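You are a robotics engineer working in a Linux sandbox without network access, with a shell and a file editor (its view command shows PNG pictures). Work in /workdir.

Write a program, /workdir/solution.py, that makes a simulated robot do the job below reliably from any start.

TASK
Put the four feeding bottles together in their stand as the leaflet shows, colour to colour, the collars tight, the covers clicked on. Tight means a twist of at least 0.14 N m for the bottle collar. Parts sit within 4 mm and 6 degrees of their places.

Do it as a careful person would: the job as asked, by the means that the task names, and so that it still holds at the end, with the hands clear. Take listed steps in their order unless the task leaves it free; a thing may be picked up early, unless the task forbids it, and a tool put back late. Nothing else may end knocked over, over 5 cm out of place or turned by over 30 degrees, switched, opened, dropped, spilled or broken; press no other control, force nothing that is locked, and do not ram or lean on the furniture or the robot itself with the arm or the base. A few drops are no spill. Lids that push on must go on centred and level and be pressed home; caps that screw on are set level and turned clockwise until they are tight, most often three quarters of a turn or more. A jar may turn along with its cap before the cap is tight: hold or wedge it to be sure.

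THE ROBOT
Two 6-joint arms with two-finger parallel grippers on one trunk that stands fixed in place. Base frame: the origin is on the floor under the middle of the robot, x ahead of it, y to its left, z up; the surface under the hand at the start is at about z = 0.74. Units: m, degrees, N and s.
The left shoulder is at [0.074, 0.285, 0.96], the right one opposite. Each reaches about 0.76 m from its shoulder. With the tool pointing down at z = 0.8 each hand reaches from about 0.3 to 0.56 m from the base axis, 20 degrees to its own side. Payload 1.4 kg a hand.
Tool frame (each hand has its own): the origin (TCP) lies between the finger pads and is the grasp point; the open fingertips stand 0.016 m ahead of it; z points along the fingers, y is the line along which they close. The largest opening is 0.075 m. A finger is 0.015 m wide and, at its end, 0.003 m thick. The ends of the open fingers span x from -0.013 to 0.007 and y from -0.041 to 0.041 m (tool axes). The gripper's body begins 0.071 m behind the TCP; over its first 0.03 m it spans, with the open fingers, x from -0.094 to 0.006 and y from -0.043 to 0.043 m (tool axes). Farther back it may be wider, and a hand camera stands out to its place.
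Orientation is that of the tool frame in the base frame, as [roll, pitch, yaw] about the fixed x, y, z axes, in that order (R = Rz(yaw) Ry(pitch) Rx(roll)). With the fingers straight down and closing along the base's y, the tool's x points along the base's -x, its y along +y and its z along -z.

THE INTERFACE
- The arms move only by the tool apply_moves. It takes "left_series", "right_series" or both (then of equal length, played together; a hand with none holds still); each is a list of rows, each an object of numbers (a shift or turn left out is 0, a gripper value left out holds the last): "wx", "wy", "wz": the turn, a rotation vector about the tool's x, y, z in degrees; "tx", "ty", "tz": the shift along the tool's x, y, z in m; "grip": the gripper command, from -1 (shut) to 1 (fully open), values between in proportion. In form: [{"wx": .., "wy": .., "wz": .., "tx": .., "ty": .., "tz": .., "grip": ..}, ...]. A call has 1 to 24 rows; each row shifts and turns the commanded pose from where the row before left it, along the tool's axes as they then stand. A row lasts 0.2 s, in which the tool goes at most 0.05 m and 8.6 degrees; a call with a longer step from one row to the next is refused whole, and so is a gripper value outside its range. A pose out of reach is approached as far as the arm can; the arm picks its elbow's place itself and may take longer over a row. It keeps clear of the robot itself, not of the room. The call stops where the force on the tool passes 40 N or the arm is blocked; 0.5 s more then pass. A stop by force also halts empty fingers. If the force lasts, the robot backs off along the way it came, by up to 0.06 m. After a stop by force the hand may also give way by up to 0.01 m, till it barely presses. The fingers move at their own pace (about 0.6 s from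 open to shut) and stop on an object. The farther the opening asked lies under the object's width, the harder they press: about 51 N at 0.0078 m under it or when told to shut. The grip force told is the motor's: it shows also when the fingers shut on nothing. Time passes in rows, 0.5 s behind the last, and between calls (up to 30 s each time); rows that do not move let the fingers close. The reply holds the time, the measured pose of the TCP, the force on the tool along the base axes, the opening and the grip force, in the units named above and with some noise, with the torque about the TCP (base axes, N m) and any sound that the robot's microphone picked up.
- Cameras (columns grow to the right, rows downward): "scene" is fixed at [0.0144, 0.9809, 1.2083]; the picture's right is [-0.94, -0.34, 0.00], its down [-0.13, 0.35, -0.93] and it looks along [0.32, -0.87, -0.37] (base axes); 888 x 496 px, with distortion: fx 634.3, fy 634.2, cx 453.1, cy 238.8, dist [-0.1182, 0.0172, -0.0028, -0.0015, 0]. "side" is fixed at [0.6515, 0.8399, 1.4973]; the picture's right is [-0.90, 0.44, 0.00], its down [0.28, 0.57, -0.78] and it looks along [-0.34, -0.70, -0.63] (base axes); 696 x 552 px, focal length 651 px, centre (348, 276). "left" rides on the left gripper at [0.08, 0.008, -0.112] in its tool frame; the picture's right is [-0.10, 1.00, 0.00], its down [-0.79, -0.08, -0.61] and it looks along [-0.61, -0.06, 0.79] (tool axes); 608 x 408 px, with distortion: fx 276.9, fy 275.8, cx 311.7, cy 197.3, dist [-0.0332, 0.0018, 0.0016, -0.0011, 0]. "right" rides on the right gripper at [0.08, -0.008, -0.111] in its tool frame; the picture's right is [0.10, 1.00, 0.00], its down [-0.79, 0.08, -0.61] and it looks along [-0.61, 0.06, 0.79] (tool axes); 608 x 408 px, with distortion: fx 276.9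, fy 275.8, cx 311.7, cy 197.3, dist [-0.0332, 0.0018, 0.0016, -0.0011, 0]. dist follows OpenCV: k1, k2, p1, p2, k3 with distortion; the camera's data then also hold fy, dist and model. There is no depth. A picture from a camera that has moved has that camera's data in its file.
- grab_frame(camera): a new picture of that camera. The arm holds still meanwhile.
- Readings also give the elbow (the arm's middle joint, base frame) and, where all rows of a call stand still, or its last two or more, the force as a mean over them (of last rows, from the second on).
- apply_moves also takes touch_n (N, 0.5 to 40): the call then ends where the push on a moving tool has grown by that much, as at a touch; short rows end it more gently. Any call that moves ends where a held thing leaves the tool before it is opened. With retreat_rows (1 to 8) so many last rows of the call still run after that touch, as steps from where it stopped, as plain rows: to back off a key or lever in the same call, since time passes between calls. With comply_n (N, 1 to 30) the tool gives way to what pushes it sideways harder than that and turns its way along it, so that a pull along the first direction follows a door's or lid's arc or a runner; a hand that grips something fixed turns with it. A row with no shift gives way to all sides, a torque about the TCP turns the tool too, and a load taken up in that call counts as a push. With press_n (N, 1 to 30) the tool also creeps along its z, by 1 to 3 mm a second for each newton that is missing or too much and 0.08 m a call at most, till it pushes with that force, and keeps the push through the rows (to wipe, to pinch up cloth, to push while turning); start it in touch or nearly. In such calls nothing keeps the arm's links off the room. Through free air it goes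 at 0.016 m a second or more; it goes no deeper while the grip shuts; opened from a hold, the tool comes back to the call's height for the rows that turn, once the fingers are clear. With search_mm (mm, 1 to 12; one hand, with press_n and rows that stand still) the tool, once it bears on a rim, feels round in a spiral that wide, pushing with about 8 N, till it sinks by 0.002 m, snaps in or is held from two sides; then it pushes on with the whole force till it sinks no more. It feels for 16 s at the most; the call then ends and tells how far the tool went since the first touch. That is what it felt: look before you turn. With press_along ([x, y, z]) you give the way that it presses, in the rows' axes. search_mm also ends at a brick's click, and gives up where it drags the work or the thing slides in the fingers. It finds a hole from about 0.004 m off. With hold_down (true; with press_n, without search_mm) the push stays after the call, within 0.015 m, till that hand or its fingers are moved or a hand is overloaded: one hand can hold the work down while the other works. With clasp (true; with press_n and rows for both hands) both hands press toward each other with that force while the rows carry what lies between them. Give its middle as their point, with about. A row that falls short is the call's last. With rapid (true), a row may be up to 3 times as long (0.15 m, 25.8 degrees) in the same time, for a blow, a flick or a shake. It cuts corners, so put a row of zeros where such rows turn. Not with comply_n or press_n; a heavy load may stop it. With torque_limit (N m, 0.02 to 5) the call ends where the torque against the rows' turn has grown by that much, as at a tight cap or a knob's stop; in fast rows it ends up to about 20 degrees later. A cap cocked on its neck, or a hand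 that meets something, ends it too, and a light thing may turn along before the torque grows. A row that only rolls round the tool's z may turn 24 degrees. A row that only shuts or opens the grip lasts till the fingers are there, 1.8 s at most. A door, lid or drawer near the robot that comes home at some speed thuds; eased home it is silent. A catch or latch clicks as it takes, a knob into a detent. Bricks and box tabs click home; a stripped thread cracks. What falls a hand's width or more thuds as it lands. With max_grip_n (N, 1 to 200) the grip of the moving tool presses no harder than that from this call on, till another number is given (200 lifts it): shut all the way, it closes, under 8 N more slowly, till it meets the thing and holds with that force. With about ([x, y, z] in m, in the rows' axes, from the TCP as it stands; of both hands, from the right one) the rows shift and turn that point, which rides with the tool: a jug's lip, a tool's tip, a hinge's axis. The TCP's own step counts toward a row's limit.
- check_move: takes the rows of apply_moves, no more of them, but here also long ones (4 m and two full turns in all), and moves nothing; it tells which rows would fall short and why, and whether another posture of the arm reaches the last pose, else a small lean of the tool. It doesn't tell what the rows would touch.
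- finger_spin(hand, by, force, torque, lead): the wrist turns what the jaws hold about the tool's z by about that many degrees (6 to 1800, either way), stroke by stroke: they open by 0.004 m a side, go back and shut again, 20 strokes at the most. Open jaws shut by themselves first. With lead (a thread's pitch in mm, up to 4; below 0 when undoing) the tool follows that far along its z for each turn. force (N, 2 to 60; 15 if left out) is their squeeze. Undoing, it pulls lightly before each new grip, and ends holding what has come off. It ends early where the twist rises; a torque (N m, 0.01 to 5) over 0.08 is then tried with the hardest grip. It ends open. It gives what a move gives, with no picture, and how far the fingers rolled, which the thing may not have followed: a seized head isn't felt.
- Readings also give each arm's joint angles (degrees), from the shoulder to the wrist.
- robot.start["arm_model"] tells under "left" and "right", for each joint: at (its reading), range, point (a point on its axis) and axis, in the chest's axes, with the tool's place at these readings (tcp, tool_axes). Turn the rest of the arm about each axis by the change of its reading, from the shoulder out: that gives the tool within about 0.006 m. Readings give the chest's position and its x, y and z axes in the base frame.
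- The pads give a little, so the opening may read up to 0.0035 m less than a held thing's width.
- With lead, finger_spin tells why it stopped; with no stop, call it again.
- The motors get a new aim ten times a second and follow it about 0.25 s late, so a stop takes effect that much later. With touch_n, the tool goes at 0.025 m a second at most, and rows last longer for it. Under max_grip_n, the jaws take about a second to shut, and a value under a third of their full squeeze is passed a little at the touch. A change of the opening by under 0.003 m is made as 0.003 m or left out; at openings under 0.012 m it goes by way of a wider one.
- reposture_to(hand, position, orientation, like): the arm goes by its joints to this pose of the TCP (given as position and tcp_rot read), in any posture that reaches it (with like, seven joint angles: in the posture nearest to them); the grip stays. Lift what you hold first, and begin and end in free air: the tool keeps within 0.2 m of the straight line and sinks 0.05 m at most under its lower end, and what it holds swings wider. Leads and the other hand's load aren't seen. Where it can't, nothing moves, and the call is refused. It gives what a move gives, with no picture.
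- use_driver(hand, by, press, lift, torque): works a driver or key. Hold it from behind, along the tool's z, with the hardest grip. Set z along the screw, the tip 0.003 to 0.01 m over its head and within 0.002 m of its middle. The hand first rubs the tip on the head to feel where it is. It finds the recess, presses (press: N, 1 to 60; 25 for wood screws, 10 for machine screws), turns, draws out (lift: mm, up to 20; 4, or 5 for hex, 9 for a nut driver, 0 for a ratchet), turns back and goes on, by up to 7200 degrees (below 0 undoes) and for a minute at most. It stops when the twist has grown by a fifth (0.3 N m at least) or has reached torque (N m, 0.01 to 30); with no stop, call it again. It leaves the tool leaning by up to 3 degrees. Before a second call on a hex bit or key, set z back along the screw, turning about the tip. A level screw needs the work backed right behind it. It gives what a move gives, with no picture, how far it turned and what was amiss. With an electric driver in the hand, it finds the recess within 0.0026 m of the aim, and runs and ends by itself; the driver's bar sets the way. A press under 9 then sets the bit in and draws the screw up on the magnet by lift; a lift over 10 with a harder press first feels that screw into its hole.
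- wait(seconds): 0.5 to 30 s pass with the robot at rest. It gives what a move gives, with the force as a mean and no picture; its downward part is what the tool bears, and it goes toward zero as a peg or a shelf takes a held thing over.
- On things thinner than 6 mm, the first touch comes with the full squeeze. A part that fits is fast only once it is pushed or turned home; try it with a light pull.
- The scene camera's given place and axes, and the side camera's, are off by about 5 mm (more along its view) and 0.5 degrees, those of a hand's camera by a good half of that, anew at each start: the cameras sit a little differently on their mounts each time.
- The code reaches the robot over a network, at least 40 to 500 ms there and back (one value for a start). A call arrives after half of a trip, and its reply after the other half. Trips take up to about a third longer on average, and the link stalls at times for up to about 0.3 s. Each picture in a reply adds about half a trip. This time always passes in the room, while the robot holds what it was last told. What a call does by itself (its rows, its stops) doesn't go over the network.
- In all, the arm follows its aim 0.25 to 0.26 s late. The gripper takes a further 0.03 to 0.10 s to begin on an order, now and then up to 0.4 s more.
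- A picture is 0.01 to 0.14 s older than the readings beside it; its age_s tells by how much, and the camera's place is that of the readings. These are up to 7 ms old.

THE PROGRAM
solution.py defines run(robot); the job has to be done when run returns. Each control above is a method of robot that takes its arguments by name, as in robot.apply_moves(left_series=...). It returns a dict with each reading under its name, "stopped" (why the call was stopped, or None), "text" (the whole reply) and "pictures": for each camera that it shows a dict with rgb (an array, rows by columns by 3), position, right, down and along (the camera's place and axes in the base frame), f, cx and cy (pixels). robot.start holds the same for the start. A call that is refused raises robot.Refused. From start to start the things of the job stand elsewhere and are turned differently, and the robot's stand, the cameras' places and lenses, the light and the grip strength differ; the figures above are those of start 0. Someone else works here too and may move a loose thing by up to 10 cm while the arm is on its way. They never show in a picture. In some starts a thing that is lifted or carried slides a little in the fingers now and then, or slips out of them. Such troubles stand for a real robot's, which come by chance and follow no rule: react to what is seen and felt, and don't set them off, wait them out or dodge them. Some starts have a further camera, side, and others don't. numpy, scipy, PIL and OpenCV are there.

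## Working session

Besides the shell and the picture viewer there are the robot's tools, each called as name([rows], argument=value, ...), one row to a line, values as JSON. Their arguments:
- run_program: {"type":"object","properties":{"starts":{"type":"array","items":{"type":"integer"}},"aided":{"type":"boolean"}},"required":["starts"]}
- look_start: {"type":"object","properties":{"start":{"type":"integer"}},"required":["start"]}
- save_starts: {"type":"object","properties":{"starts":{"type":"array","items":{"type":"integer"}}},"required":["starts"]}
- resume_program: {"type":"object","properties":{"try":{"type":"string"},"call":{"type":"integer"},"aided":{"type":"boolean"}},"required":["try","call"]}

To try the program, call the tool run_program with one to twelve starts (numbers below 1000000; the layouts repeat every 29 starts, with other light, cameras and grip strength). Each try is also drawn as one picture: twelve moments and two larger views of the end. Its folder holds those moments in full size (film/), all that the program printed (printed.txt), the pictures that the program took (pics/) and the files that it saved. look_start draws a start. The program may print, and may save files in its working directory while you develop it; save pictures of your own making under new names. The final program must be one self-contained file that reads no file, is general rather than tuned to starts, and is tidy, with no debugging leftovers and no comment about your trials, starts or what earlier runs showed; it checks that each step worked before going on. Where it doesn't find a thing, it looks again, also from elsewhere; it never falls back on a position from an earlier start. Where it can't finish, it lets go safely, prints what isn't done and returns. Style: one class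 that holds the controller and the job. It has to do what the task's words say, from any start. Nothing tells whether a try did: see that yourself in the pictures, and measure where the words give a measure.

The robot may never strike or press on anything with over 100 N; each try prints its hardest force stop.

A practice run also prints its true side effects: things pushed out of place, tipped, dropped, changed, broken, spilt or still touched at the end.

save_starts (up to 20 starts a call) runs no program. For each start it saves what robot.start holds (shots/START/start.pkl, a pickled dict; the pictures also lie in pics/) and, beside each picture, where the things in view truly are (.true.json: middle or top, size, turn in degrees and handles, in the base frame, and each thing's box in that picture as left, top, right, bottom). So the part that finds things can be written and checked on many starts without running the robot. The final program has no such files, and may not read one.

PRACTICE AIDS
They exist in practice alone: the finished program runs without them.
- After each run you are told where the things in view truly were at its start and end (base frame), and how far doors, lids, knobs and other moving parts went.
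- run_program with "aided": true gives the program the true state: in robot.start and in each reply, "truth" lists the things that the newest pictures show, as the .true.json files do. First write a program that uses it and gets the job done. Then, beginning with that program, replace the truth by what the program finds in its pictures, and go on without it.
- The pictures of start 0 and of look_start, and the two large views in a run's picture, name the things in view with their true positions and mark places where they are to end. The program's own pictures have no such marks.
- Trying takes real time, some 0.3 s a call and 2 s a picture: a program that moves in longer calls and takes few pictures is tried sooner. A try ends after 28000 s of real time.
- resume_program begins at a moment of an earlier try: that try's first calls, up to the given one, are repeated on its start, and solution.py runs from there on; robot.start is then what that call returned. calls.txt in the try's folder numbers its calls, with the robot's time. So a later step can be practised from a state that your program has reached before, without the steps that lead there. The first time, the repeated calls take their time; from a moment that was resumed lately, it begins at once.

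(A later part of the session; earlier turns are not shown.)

```bash
cd /workdir && cat src/a_head.py src/b_geom.py
```

```text
"""Puts four feeding bottles together in their stand.

Every part is a turned shape. The hand cameras find the parts by colour and outline, and one Kalman
filter keeps their poses together with the errors of the arms' readings. Each part is then picked
up, measured in the fingers, fitted and checked, in the order of the leaflet.
"""
from types import SimpleNamespace as Record

import cv2
import numpy as np
from scipy.spatial.transform import Rotation

DEG = np.pi / 180
UP = np.array([0.0, 0.0, 1.0])
TABLE = 0.74

# The robot. Joint angles are counted so that both arms have the same equations.
SIDE = {"left": 1, "right": -1}
LINKS = np.array([0.264, 0.2522, 0.0741])
SHOULDER_OFFSET = 0.02
ELBOW_STRAIGHT = 13.76 * DEG
WRIST_TO_TCP = np.array([0.0443, 0.0, 0.166])
JOINT_LOW = np.array([-125, -80, 26, -86, -80, -117]) * DEG
JOINT_HIGH = np.array([125, 110, 165, 87, 80, 117]) * DEG
JOINT_STIFFNESS = np.array([80, 80, 80, 10, 10, 10])  # N m per radian
JOINT_LAG = np.array([0.14, 0.33, 0.33, 0.28, 0.19, 0.18]) * DEG  # how far friction holds a joint behind its aim
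JOINT_GIVE = np.array([0, 0.05, 0.1, 0.5, 1.5, 0]) * DEG  # per N m of the arm's own weight
FULL_GAP = 0.075
PINCH = np.array([0.002, 0.0, 0.009])  # the middle of the fingers' ends
FINGERTIP = np.array([0.002, 0.0, 0.016])
# Cuts through a finger: z, least x, greatest x and thickness, in the tool frame.
FINGER = np.array([[15, -3, 7.5, 2], [8, -7, 7.5, 3], [0, -13, 7.5, 3.5], [-14, -25, 8, 6.5],
                   [-28, -35, 8, 13], [-47, -50, 8, 22], [-62, -92, 8, 23]]) / 1000
# Balls (x, y, z, radius) that fill the gripper's body, the wrist and the camera.
HAND = np.array([[x, y, -85, 17] for x in (-79, -56, -32, -9) for y in (-28, 0, 28)]
                + [[-44, 0, -120, 36], [-44, 0, -160, 36], [-90, 0, -165, 38], [5, 0, -140, 14],
                   [30, 0, -135, 12], [55, 0, -130, 12], [85, 0, -118, 23]]) / 1000

# An arm's share of the filter's state, with the spread expected of each entry.
BASE_SHIFT, BASE_TURN, OFFSET, DRIFT = slice(0, 3), slice(3, 6), slice(6, 12), slice(12, 18)
GIVE, MOUNT_SHIFT, MOUNT_TURN = slice(18, 20), slice(20, 23), slice(23, 26)
ARM_SPREAD = np.r_[0.012, 0.005, 0.006, np.array([0.4, 0.8, 0.4, 0.4, 0.6, 0.7, 3.5, 3, 3]) * DEG,
                   np.array([0.05, 0.05, 0.07, 0.12, 0.12, 0.1]) * DEG, 0.3, 0.3,
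                   0.003, 0.003, 0.004, np.full(3, 0.3 * DEG)]
ARM_SIZE = len(ARM_SPREAD)

# The parts: profiles (radius, height) in mm, and the circles that show on them.
COLOURS = ("pink", "blue", "yellow", "green")
PROFILES = {kind: np.array([(0, points[0][1])] + points + [(0, points[-1][1])]) / 1000 for kind, points in {
    "ring": [(30.6, 6.5), (31.1, 35.7)],
    "bottle": [(20.4, 0), (25.1, 4.5), (25.3, 39.4), (25.3, 93.5), (17.5, 109), (18.5, 113.2),
               (17.9, 122.8), (17.3, 123.6)],
    "vent": [(4.4, 0), (4.6, 63), (13.4, 75.3), (13.5, 88.8), (17.1, 89.2), (17.3, 91.4),
             (11.3, 91.8), (7.2, 97.5)],
    "teat": [(16.7, 0), (17.4, 2.1), (14.6, 2.6), (13.6, 14.4), (11.6, 18.9), (10, 21.5), (6.4, 27),
             (5.2, 37.5), (2.4, 40)],
    "collar": [(23.8, 0), (24.1, 10.3), (22.5, 13.9), (20, 21.1)],
    "cover": [(24.7, 0), (24.6, 23.6), (21.6, 37.5), (17, 49.1), (13.7, 50.9)],
}.items()}
RIM, HOLE, LABEL_FOOT, LABEL_TOP = range(4)
LABEL = (0.0394, 0.0935)
CIRCLES = {"collar": [(0.0138, 0.021, HOLE)],
           "bottle": [(0.0253, LABEL[0], LABEL_FOOT), (0.0253, LABEL[1], LABEL_TOP)]}
# Hue from and to, saturation from and to, least chroma, least brightness. Two paints look deeper in the shade.
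PAINTS = [("pink", 305, 350, 0.22, 2, 22, 0), ("blue", 204, 235, 0.52, 2, 22, 0),
          ("green", 100, 156, 0.33, 2, 20, 0),
          ("yellow", 29, 68, 0.33, 2, 48, 0), ("yellow", 33, 60, 0.66, 2, 21, 0),
          ("pale blue", 186, 221, 0.11, 0.56, 14, 65), ("pale blue", 183, 209, 0.35, 2, 13, 25)]
PAINTED_MIDDLE = {"ring": 0.022, "bottle": 0.066, "vent": 0.064, "teat": 0.014, "collar": 0.01, "cover": 0.025}
# How far a part's axis leans from upright when it rests on the table; first the usual way, then on its side.
RESTING_TILTS = {"ring": [0], "bottle": [0, 90], "vent": [82], "teat": [0, 109], "collar": [0, 88, 180],
                 "cover": [0, 92, 180]}
# Cylinders (radius, from height, to height) that enclose each part.
HULLS = {kind: np.array(cylinders) / 1000 for kind, cylinders in {
    "ring": [(31, 0, 36)], "bottle": [(25.3, 0, 102), (20, 102, 124)],
    "vent": [(4.6, 0, 66), (13.5, 68, 97), (17.3, 89, 92)], "teat": [(17.4, 0, 3), (14.5, 3, 20), (8, 20, 40)],
    "collar": [(24, 0, 21)], "cover": [(24.7, 0, 30), (22.5, 30, 51)], "post": [(10, 0, 45)]}.items()}
# Grips: where along the axis, the width there, the opening to come with, and by how much the fingers stop short
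# to reach farther. Parts are fitted with the first grip; the others are for moving them out of awkward places.
GRIPS = {kind: [Record(**dict(zip(("height", "width", "opening", "short"), np.divide(grip, 1000)))) for grip in grips]
         for kind, grips in {
    "bottle": [(83, 50, 68, 0), (55, 50, 60, 0), (117, 36, 48, 0)],
    "vent": [(90, 34, 47, 0), (80, 27, 38, 0), (80, 27, 38, 7), (58, 9, 22, 0), (36, 9, 22, 0)],
    "teat": [(15, 28, 46, 0), (32, 11, 24, 0), (32, 11, 24, 5)],
    "collar": [(11, 48, 64, 0), (11, 48, 56, 0), (10, 47, 58, 7), (9, 46, 58, 13)],
    "cover": [(20, 49, 66, 0), (38, 43, 53, 0), (36, 42, 54, 11)]}.items()}
# How each part is handled, in the leaflet's order: the grip force, the best angle between its axis and the tool,
# the heights to pause at over its seat, the push to set it down with, that seat's height over the bottle's foot,
# and where along its axis the part rests on the seat.
HANDLING = {kind: Record(**dict(zip("force lean pauses press seat rim".split(), row))) for kind, row in {
    "bottle": (30, 15, (0.05, 0.035), 1.5, 0.0, 0.0), "vent": (20, 65, (0.105, 0.04), 0, 0.034, 0.089),
    "teat": (6, 15, (0.035, 0.015), 0, 0.126, 0.0), "collar": (25, 10, (0.062, 0.03), 4.5, 0.1145, 0.0),
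    "cover": (10, 10, (0.06, 0.03), 3, 0.122, 0.0)}.items()}
TEAT_SQUASH = 0.2
TIGHT_SEAT = 0.111
TIGHT_TORQUE = 0.25
WEDGE = 9 * DEG
MOST_SETBACKS = 9
LEANS = np.r_[-180:180:5, 42.5:70:5] * DEG
SPINS = np.arange(0, 360, 10) * DEG
STANDOFF = 0.065

# The left hand's views of the table, mirrored for the right: x and y looked at, azimuth, tilt, distance.
SURVEY = [(0.42, 0.05, -70, 5, 0.39), (0.40, -0.10, -75, 20, 0.42), (0.26, 0.12, -90, 0, 0.38),
          (0.40, 0.30, -90, 0, 0.39), (0.56, 0.15, -25, 25, 0.42), (0.62, 0.10, -30, 42, 0.48),
          (0.58, 0.42, 10, 22, 0.42), (0.34, 0.42, 25, 0, 0.39), (0.40, 0.58, 85, 15, 0.42),
          (0.40, 0.36, 90, 5, 0.39), (0.36, 0.22, 55, 2, 0.37), (0.33, -0.02, -95, 32, 0.42)]
# The fixtures: half the length and half the depth of their footprints.
STAND, RACK, LEAFLET = (0.18, 0.044), (0.118, 0.028), (0.21, 0.03)
PLATE = 0.008
DETOUR = 1.5
RESTING_COST = 0.8
TIGHT_SPOT = 20  # the cost of a pose in which the hand may brush something


# ---------------------------------------------------------------- geometry

def norm(v):
    return np.linalg.norm(v, axis=-1)


def unit(v):
    return v / (norm(v)[..., None] + 1e-12)


def ramp(x, low, high):
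    return np.clip((x - low) / (high - low), 0, 1)


def heading(angle):
    return np.stack([np.cos(angle), np.sin(angle), 0 * angle], -1)


def turn(axis, angle):
    """Rotation matrices about the coordinate axis of that number."""
    i, j = (axis + 1) % 3, (axis + 2) % 3
    rot = np.zeros(np.shape(angle) + (3, 3))
    rot[..., axis, axis] = 1
    rot[..., i, i] = rot[..., j, j] = np.cos(angle)
    rot[..., j, i] = np.sin(angle)
    rot[..., i, j] = -rot[..., j, i]
    return rot


def rotation(vector):
    return Rotation.from_rotvec(np.array(vector)).as_matrix()


def rotation_vector(rot):
    return Rotation.from_matrix(rot).as_rotvec()


def axes_round(axis):
    """A rotation matrix whose z is the given axis and whose y is level, or nearly."""
    y = unit(np.cross(axis, UP if abs(axis[2]) < 0.9 else [1, 0, 0]))
    return np.stack([np.cross(y, axis), y, axis], 1)


def axes_at(tilts):
    """Axes that lean from upright by these angles (degrees), all the way round."""
    return [np.sin(tilt) * heading(azimuth) + np.cos(tilt) * UP for tilt in np.multiply(tilts, DEG)
            for azimuth in np.linspace(0, 2 * np.pi, max(1, round(24 * np.sin(tilt))), endpoint=False)]


def angle_between(one, other):
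    return np.arctan2(norm(np.cross(one, other)), one @ other)


def make_pose(position, rot):
    pose = np.zeros(np.broadcast_shapes(np.shape(position)[:-1], np.shape(rot)[:-2]) + (4, 4))
    pose[..., :3, :3], pose[..., :3, 3], pose[..., 3, 3] = rot, position, 1
    return pose


def shifted(pose, shift):
    return make_pose(pose[..., :3, 3] + shift, pose[..., :3, :3])


def between(start, end, share):
    """Poses on the straight way from one pose to another."""
    swing = rotation_vector(end[:3, :3] @ start[:3, :3].T)
    return make_pose(start[:3, 3] + share * (end - start)[:3, 3], rotation(share * swing) @ start[:3, :3])


def steps_between(start, end, shift, swing):
    """Poses that lead straight to the end, in steps no longer than this shift and this turn."""
    angle = norm(rotation_vector(end[:3, :3] @ start[:3, :3].T))
    count = int(max(norm((end - start)[:3, 3]) / shift, angle / swing)) + 1
    return between(start, end, np.arange(1, count + 1)[:, None] / count)


def carry(pose, points):
    """Points given in a frame, expressed outside it."""
    return points @ np.swapaxes(pose[..., :3, :3], -1, -2) + pose[..., None, :3, 3]


def outside_by(beyond):
    """The distance from a box-like shape, given how far a point lies beyond each pair of its faces."""
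    return norm(np.maximum(beyond, 0)) + np.minimum(beyond.max(-1), 0)


def from_box(points, pose, half):
    return outside_by(np.abs((points - pose[:3, 3]) @ pose[:3, :3]) - half)


def swung(pose, pivot, vectors):
    """A pose turned about a point by each of these rotation vectors."""
    rot = rotation(vectors)
    return make_pose(pivot - rot @ pivot, rot) @ pose


def aligned(pose, foot, axis, new_foot, new_axis):
    """A pose that goes along with a part from one place to another."""
    swing = unit(np.cross(axis, new_axis)) * angle_between(axis, new_axis)
    return shifted(swung(pose, foot, swing), new_foot - foot)


def poses_round(place, axis, leans, point):
    """Tool poses that have a point of the tool at a place, for each lean from an axis and each spin round it."""
    rot = axes_round(axis) @ turn(2, SPINS) @ turn(1, np.pi - leans)[:, None]
    return make_pose(place - rot @ point, rot)


def way_out(pose, grip):
    """The way along which a hand comes to a grip: along its fingers, but from above if it has to stretch."""
    return unit(-pose[..., :3, 2] + (grip.short > 0) * pose[..., 2:3, 0] * pose[..., :3, 0])


def tool_pose(position, azimuth, tilt, roll=0):
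    """The tool pointing down, tilted towards an azimuth and rolled about its z (degrees)."""
    return make_pose(position, turn(2, azimuth * DEG) @ turn(1, np.pi - tilt * DEG) @ turn(2, roll * DEG))


# ---------------------------------------------------------------- kinematics

def other_hand(hand):
    return next(name for name in SIDE if name != hand)


def arm_base(hand):
    return np.array([0.06, 0.3 * SIDE[hand], 0.96])


def forward(q):
    """Shoulder, elbow, forearm's end and wrist, and the tool's pose, all from the arm's base."""
    swing = turn(2, q[..., 0])
    lean = np.cumsum(q[..., 1:4], -1) - [0, ELBOW_STRAIGHT, 0]
    links = LINKS[:, None] * np.stack([np.sin(lean), 0 * lean, np.cos(lean)], -1)
    points = np.cumsum(np.concatenate([0 * links[..., :1, :], links], -2), -2) + [SHOULDER_OFFSET, 0, 0]
    points = points @ np.swapaxes(swing, -1, -2)
    rot = swing @ turn(1, lean[..., 2]) @ turn(0, q[..., 4]) @ turn(2, q[..., 5])
    return points, make_pose(points[..., 3, :] + rot @ WRIST_TO_TCP, rot)


def inverse(pose):
    """Joint angles for a tool pose given from the arm's base; out of reach, the elbow is straight."""
    wrist = pose[..., :3, 3] - pose[..., :3, :3] @ WRIST_TO_TCP
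    swing = np.arctan2(wrist[..., 1], wrist[..., 0])
    rot = turn(2, -swing) @ pose[..., :3, :3]
    pitch = np.arctan2(rot[..., 0, 2], rot[..., 2, 2]) % (2 * np.pi)
    out = norm(wrist[..., :2]) - SHOULDER_OFFSET - LINKS[2] * np.sin(pitch)
    up = wrist[..., 2] - LINKS[2] * np.cos(pitch)
    upper, fore = LINKS[:2]
    bend = np.arccos(np.clip((out ** 2 + up ** 2 - upper ** 2 - fore ** 2) / (2 * upper * fore), -1, 1))
    lift = np.arctan2(out, up) - np.arctan2(fore * np.sin(bend), upper + fore * np.cos(bend))
    elbow = bend + ELBOW_STRAIGHT
    return np.stack([swing, lift, elbow, pitch - lift - elbow, -np.arcsin(np.clip(rot[..., 1, 2], -1, 1)),
                     np.arctan2(rot[..., 1, 0], rot[..., 1, 1])], -1)


def joint_errors(state, q):
    """True minus read joint angles: fixed offsets, a drift, and the give under the arm's weight."""
    points, tool = forward(q)
    wrist, along = points[..., 3:, :], tool[..., None, :3, 2]
    centres = np.concatenate([(points[..., :3, :] + points[..., 1:, :]) / 2, wrist + 0.065 * along], -2)
    weights = 9.8 * np.array([1.5, 1.0, 0.45, 1.1])
    across = heading(q[..., 0] + np.pi / 2)
    axes = [across] * 3 + [(tool[..., :3, :3] @ turn(2, -q[..., 5]))[..., 0]]
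    sag = np.zeros(np.shape(q))
    for k, axis in enumerate(axes):
        moment = np.cross(UP, weights[k:] @ (centres[..., k:, :] - points[..., k:k + 1, :]))
        sag[..., k + 1] = JOINT_GIVE[k + 1] * (axis * moment).sum(-1)
    errors = state[..., OFFSET] + state[..., DRIFT] + sag
    errors[..., 3:5] += state[..., GIVE] * sag[..., 3:5]
    return errors


def yielding(q, point, force):
    """How far each joint's aim has to lead for a point of the tool to push with a force."""
    places = forward(q[..., None, :] + 1e-6 * np.eye(7, 6))[1][..., :3, :] @ np.r_[point, 1]
    work = (places * force[..., None, :]).sum(-1)
    return (work[..., :6] - work[..., 6:]) / 1e-6 * (1 / JOINT_STIFFNESS + JOINT_GIVE)


def parked(hand):
    return inverse(tool_pose([0.16, 0.22 * SIDE[hand], 0.06], 55 * SIDE[hand], 10))


def true_base(hand, state):
    return make_pose(arm_base(hand) + state[..., BASE_SHIFT], rotation(state[..., BASE_TURN]))


def true_arm(hand, state, q):
    """Where the arm's joints and its tool truly are when the joints read q."""
    points, tool = forward(q + joint_errors(state, q + state[..., OFFSET]))
    base = true_base(hand, state)
    return carry(base, points), base @ tool


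def joints_for(hand, state, pose):
    """The joint readings at which the tool truly has that pose."""
    q = inverse(np.linalg.inv(true_base(hand, state)) @ pose)
    return q - joint_errors(state, q - joint_errors(state, q) + state[OFFSET])


def read_pose(reply, hand):
    rot = Rotation.from_euler("xyz", reply[hand + "_tcp_rot"], degrees=True).as_matrix()
    return make_pose(np.array(reply[hand + "_position"]) - arm_base(hand), rot)
```

```bash
cd /workdir && cat src/e_move.py
```

```text
    # ------------------------------------------------------------ keeping clear

    def balls(self, hand, q, gap, load=None):
        """Balls (x, y, z, radius) that fill the arm, the hand and a held part, for each set of joint angles."""
        points, tool = true_arm(hand, self.arms[hand].state, q)
        local = [HAND]
        for z, near, far, thick in FINGER:
            radius = thick / 2
            for x in np.linspace(near + radius, far - radius, 3 if z > -0.05 else 4):
                local.append([[x, side * (gap / 2 + radius), z, radius] for side in (1, -1)])
        if load:
            for radius, low, high in HULLS[load.kind]:
                heights = np.linspace(low, high, 2 + int((high - low) / max(radius, 0.012)))
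                heights = np.clip(heights, min(low + radius * 0.6, high), max(high - radius * 0.6, low))
                local.append([[*(load.foot + height * load.axis), radius * 1.1] for height in heights])
        local = np.concatenate(local)
        shares = np.array([[0, 1, 0, 0], [0, 0.67, 0.33, 0], [0, 0.33, 0.67, 0], [0, 0, 1, 0], [0, 0, 0.4, 0.6]])
        centres = np.concatenate([carry(tool, local[:, :3]), shares @ points], -2)
        return centres, np.r_[local[:, 3], np.full(len(shares), 0.045)]

    def clearance(self, hand, q, other_q, gap, load=None, skip=()):
        """The least distance of the arm from the other arm and everything else, for each set of joint angles."""
        centres, radii = self.balls(hand, q, gap, load)
        low, high = centres.min((0, 1)) - 0.12, centres.max((0, 1)) + 0.12
        room = centres[..., 2] - TABLE + 0.003  # the table's height is known better than the rest
        things = [(part.kind, part.foot, part.axis) for part in self.parts
                  if part.known and not part.hand and not any(part is other for other in skip)]
        for kind, foot, axis in things + self.posts:
            if (low - 0.06 < foot).all() and (foot < high + 0.06).all():
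                near = norm(centres - foot) < 0.2
                offsets = centres[near] - foot
                along = offsets @ axis
                out = norm(offsets - along[:, None] * axis)
                for radius, start, end in HULLS[kind]:
                    beyond = np.stack([out - radius, np.maximum(start - along, along - end)], -1)
                    room[near] = np.minimum(room[near], outside_by(beyond))
        for box in self.fixtures():
            room = np.minimum(room, from_box(centres, *box))
        others, sizes = self.balls(other_hand(hand), other_q, FULL_GAP)
        for centre, size in zip(others, sizes):
            if size > 0.01 and (low < centre).all() and (centre < high).all():
                room = np.minimum(room, norm(centres - centre) - size - 0.01)
        return (room - radii).min(-1)

    def headroom(self, hand, q):
        """How far the arm and its load keep above any loose part, wherever that may have been put."""
        centres, radii = self.balls(hand, q, self.gap(hand), self.arms[hand].held)
        bottles = any(part.kind == "bottle" and not part.fitted and not part.hand for part in self.parts)
        return (centres[..., 2] - radii).min(-1) - TABLE - (0.135 if bottles else 0.065)

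    def costs(self, hand, poses, ways, gap, skip=()):
        """How awkward each pose is, with the straight way out of it; infinite where it can't be used."""
        cost = np.full(poses.shape[:-2], np.inf)
        rough = inverse(shifted(poses, -arm_base(hand)))
        usable = ((rough > JOINT_LOW - 5 * DEG) & (rough < JOINT_HIGH + 5 * DEG)).all(-1) & (poses[..., 2, 2] < 0.2)
        ways = np.broadcast_to(ways, cost.shape + (3,))[usable]
        path = shifted(poses[usable][:, None], np.array([[0], [0.2], [0.55], [1]]) * ways[:, None])
        if len(path):
            q = self.solve(hand, path)
            margin = np.minimum(q - JOINT_LOW, JOINT_HIGH - q).min(1)
            each = 2 * np.exp(-margin / (6 * DEG)).sum(1) + 0.3 * np.abs(q[:, 0, 4])
            each[margin.min(1) < 1.5 * DEG] = np.inf
            for k, weight in enumerate((1.0, 0.7, 0.7, 0.7)):
                left = np.isfinite(each)
                if left.any():
                    room = self.clearance(hand, q[left, k], parked(other_hand(hand)), gap, skip=skip)
                    each[left] += weight * (3 * np.exp(-room / 0.004) + 0.5 * np.exp(-room / 0.015))
                    each[left] += np.select([room > 0.002, room > -0.003], [0, TIGHT_SPOT], np.inf)
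            cost[usable] = each
        return cost

    def route(self, hand, goal):
        """Joint angles to pass on a free way to the goal."""
        start, given = self.joints(hand), (self.joints(other_hand(hand)), self.gap(hand), self.arms[hand].held)
        ends = self.clearance(hand, np.array([start, goal]), *given)

        def safety(path):
            """The share of the wanted margin that a path keeps; near its ends less margin is wanted."""
            q = np.concatenate([np.linspace(a, b, 2 + int(np.abs(b - a).max() / (2.5 * DEG)))
                                for a, b in zip(path, path[1:])])
            tcp, room = forward(q)[1][:, :3, 3], self.clearance(hand, q, *given)
            away = norm(tcp - tcp[[0, -1], None])
            shares = (room + 0.003 - np.minimum(ends, 0.01)[:, None]) / (0.3 * away + 1e-6)
            aside = norm((tcp - tcp[[0, -1], None])[..., :2]).min(0)
            low = (self.headroom(hand, q) < 0) & (aside > 0.08)
            return min(np.maximum(shares.max(0), room / 0.03).min(), 1 - 0.4 * low.any())

        def raised(q, rise):
            pose = forward(q)[1]
            pose = shifted(pose, rise * (UP - 0.4 * heading(q[0])))
            return np.clip(inverse(pose), JOINT_LOW, JOINT_HIGH)

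        paths = [[start, raised(start, up), raised(goal, down), goal]
                 for up in (0, 0.05, 0.1, 0.16, 0.22) for down in (0, 0.05, 0.1, 0.16, 0.22)]
        for _ in range(150):
            path = paths[self.random.integers(25)]
            via = raised((start + goal) / 2 + self.random.normal(0, 15 * DEG, 6), self.random.uniform(0, 0.25))
            paths.append(path[:2] + [via] + path[2:])
        best, safest = 0.15, None
        for tried, path in enumerate(sorted(paths, key=lambda path: norm(np.diff(path, axis=0)).sum())):
            share = safety(path)
            if share > best:
                best, safest = share, path
            if best >= 1 - tried / 150:
                break
        if safest is None:
            raise RuntimeError(f"the {hand} arm has no free way")
        return safest

    # ------------------------------------------------------------ moving

    def call(self, name, **arguments):
        self.reply = getattr(self.robot, name)(**arguments)
        self.heard += str(self.reply.get("heard") or "")
        return self.reply["stopped"]

    def play(self, hand, path, leads=None, **options):
        """Moves through joint readings, aiming ahead by friction's lag and by the leads that a push needs.

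        Returns why the robot stopped early, if it did.
        """
        arm = self.arms[hand]
        aims = [arm.aim]
        for q, lead in zip(path, np.zeros(len(path)) if leads is None else leads):
            full = np.sign(q - arm.q) * JOINT_LAG
            arm.q, arm.lag = q, full + (arm.lag - full) * np.exp(-np.abs(q - arm.q) / (0.2 * DEG))
            aims.extend(steps_between(aims[-1], forward(q + arm.lag + lead)[1], 0.049, 8.5 * DEG))
        arm.aim, steps = aims[-1], np.linalg.inv(aims[:-1]) @ aims[1:]
        rows = [dict(zip(("tx", "ty", "tz", "wx", "wy", "wz"), row.tolist()))
                for row in np.c_[steps[:, :3, 3], rotation_vector(steps[:, :3, :3]) / DEG]]
        if norm(steps[-1, :3, 3]) > 0.012:
            rows.append({"tx": 0.0})  # time for the arm to catch up
        for first in range(0, len(rows), 24):
            if stopped := self.call("apply_moves", **{hand + "_series": rows[first:first + 24]}, **options):
                break
        if stopped or leads is None:  # most of a miss is put down to friction, the rest to the aim
            lag = np.clip(arm.lag + 0.75 * (arm.q - self.joints(hand)), -1.5 * JOINT_LAG, 1.5 * JOINT_LAG)
            arm.q, arm.lag = self.joints(hand), lag * (not stopped)
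            arm.aim = forward(arm.q + arm.lag)[1]
        return stopped

    def go(self, hand, path):
        if stopped := self.play(hand, path):
            raise RuntimeError(f"the {hand} arm was stopped: {stopped}")

    def glide(self, hand, pose, step=0.025):
        """Moves straight to a true pose."""
        start, end = forward(np.array([self.arms[hand].q, self.solve(hand, pose)]))[1]
        self.go(hand, inverse(steps_between(start, end, step, 6 * DEG)))

    def rise(self, hand, height):
        self.glide(hand, shifted(self.tool(hand), height * UP))

    def bear(self, hand, poses, point, forces, way=-UP, **options):
        """Moves through true poses while a point of the tool pushes that way with these forces."""
        q = self.solve(hand, np.broadcast_to(poses, (len(forces), 4, 4)))
        return self.play(hand, q, yielding(q, point, np.c_[forces] * way), **options)

    def miss(self, hand, pose, point=PINCH):
        """How far a point of the tool is from where that pose has it, and by what angle the tool is off."""
        tool = self.tool(hand)
        return (pose - tool)[:3] @ np.r_[point, 1], norm(rotation_vector(pose[:3, :3] @ tool[:3, :3].T))

    def settle(self, hand, pose, within=0.001, point=PINCH):
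        """Repeats a straight move till the soft joints have got there."""
        for tried in range(7):
            shift, angle = self.miss(hand, pose, point)
            if norm(shift) < within and angle < 0.5 * DEG + 5 * within:
                break
            if tried > 1 and norm(shift) > 0.008:
                raise RuntimeError(f"the {hand} hand does not get to its place")
            self.glide(hand, pose)

    def travel(self, hand, q):
        """Goes to these joint angles by a free way."""
        corners, path = self.route(hand, q), []
        for start, goal in zip(corners, corners[1:]):
            fine = np.linspace(start, goal, 200)
            poses = forward(fine)[1]
            steps = np.linalg.inv(poses[:-1]) @ poses[1:]
            rows = np.cumsum(np.maximum(norm(steps[:, :3, 3]) / 0.042,
                                        norm(rotation_vector(steps[:, :3, :3])) / (7.5 * DEG)))
            if rows[-1] > 0.01:
                count = int(rows[-1]) + 1
                path.extend(fine[1:][np.searchsorted(rows, np.arange(1, count + 1) / count * rows[-1] - 1e-9)])
        if path:
            self.go(hand, path)

    def set_gap(self, hand, gap, force=200):
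        grip = float(np.clip(2 * gap / FULL_GAP - 1, -1, 1))
        self.call("apply_moves", **{hand + "_series": [{"grip": grip}]}, max_grip_n=force)

    def park(self, hand):
        if norm(parked(hand) - self.joints(hand)) > 10 * DEG:
            self.travel(hand, parked(hand))
```

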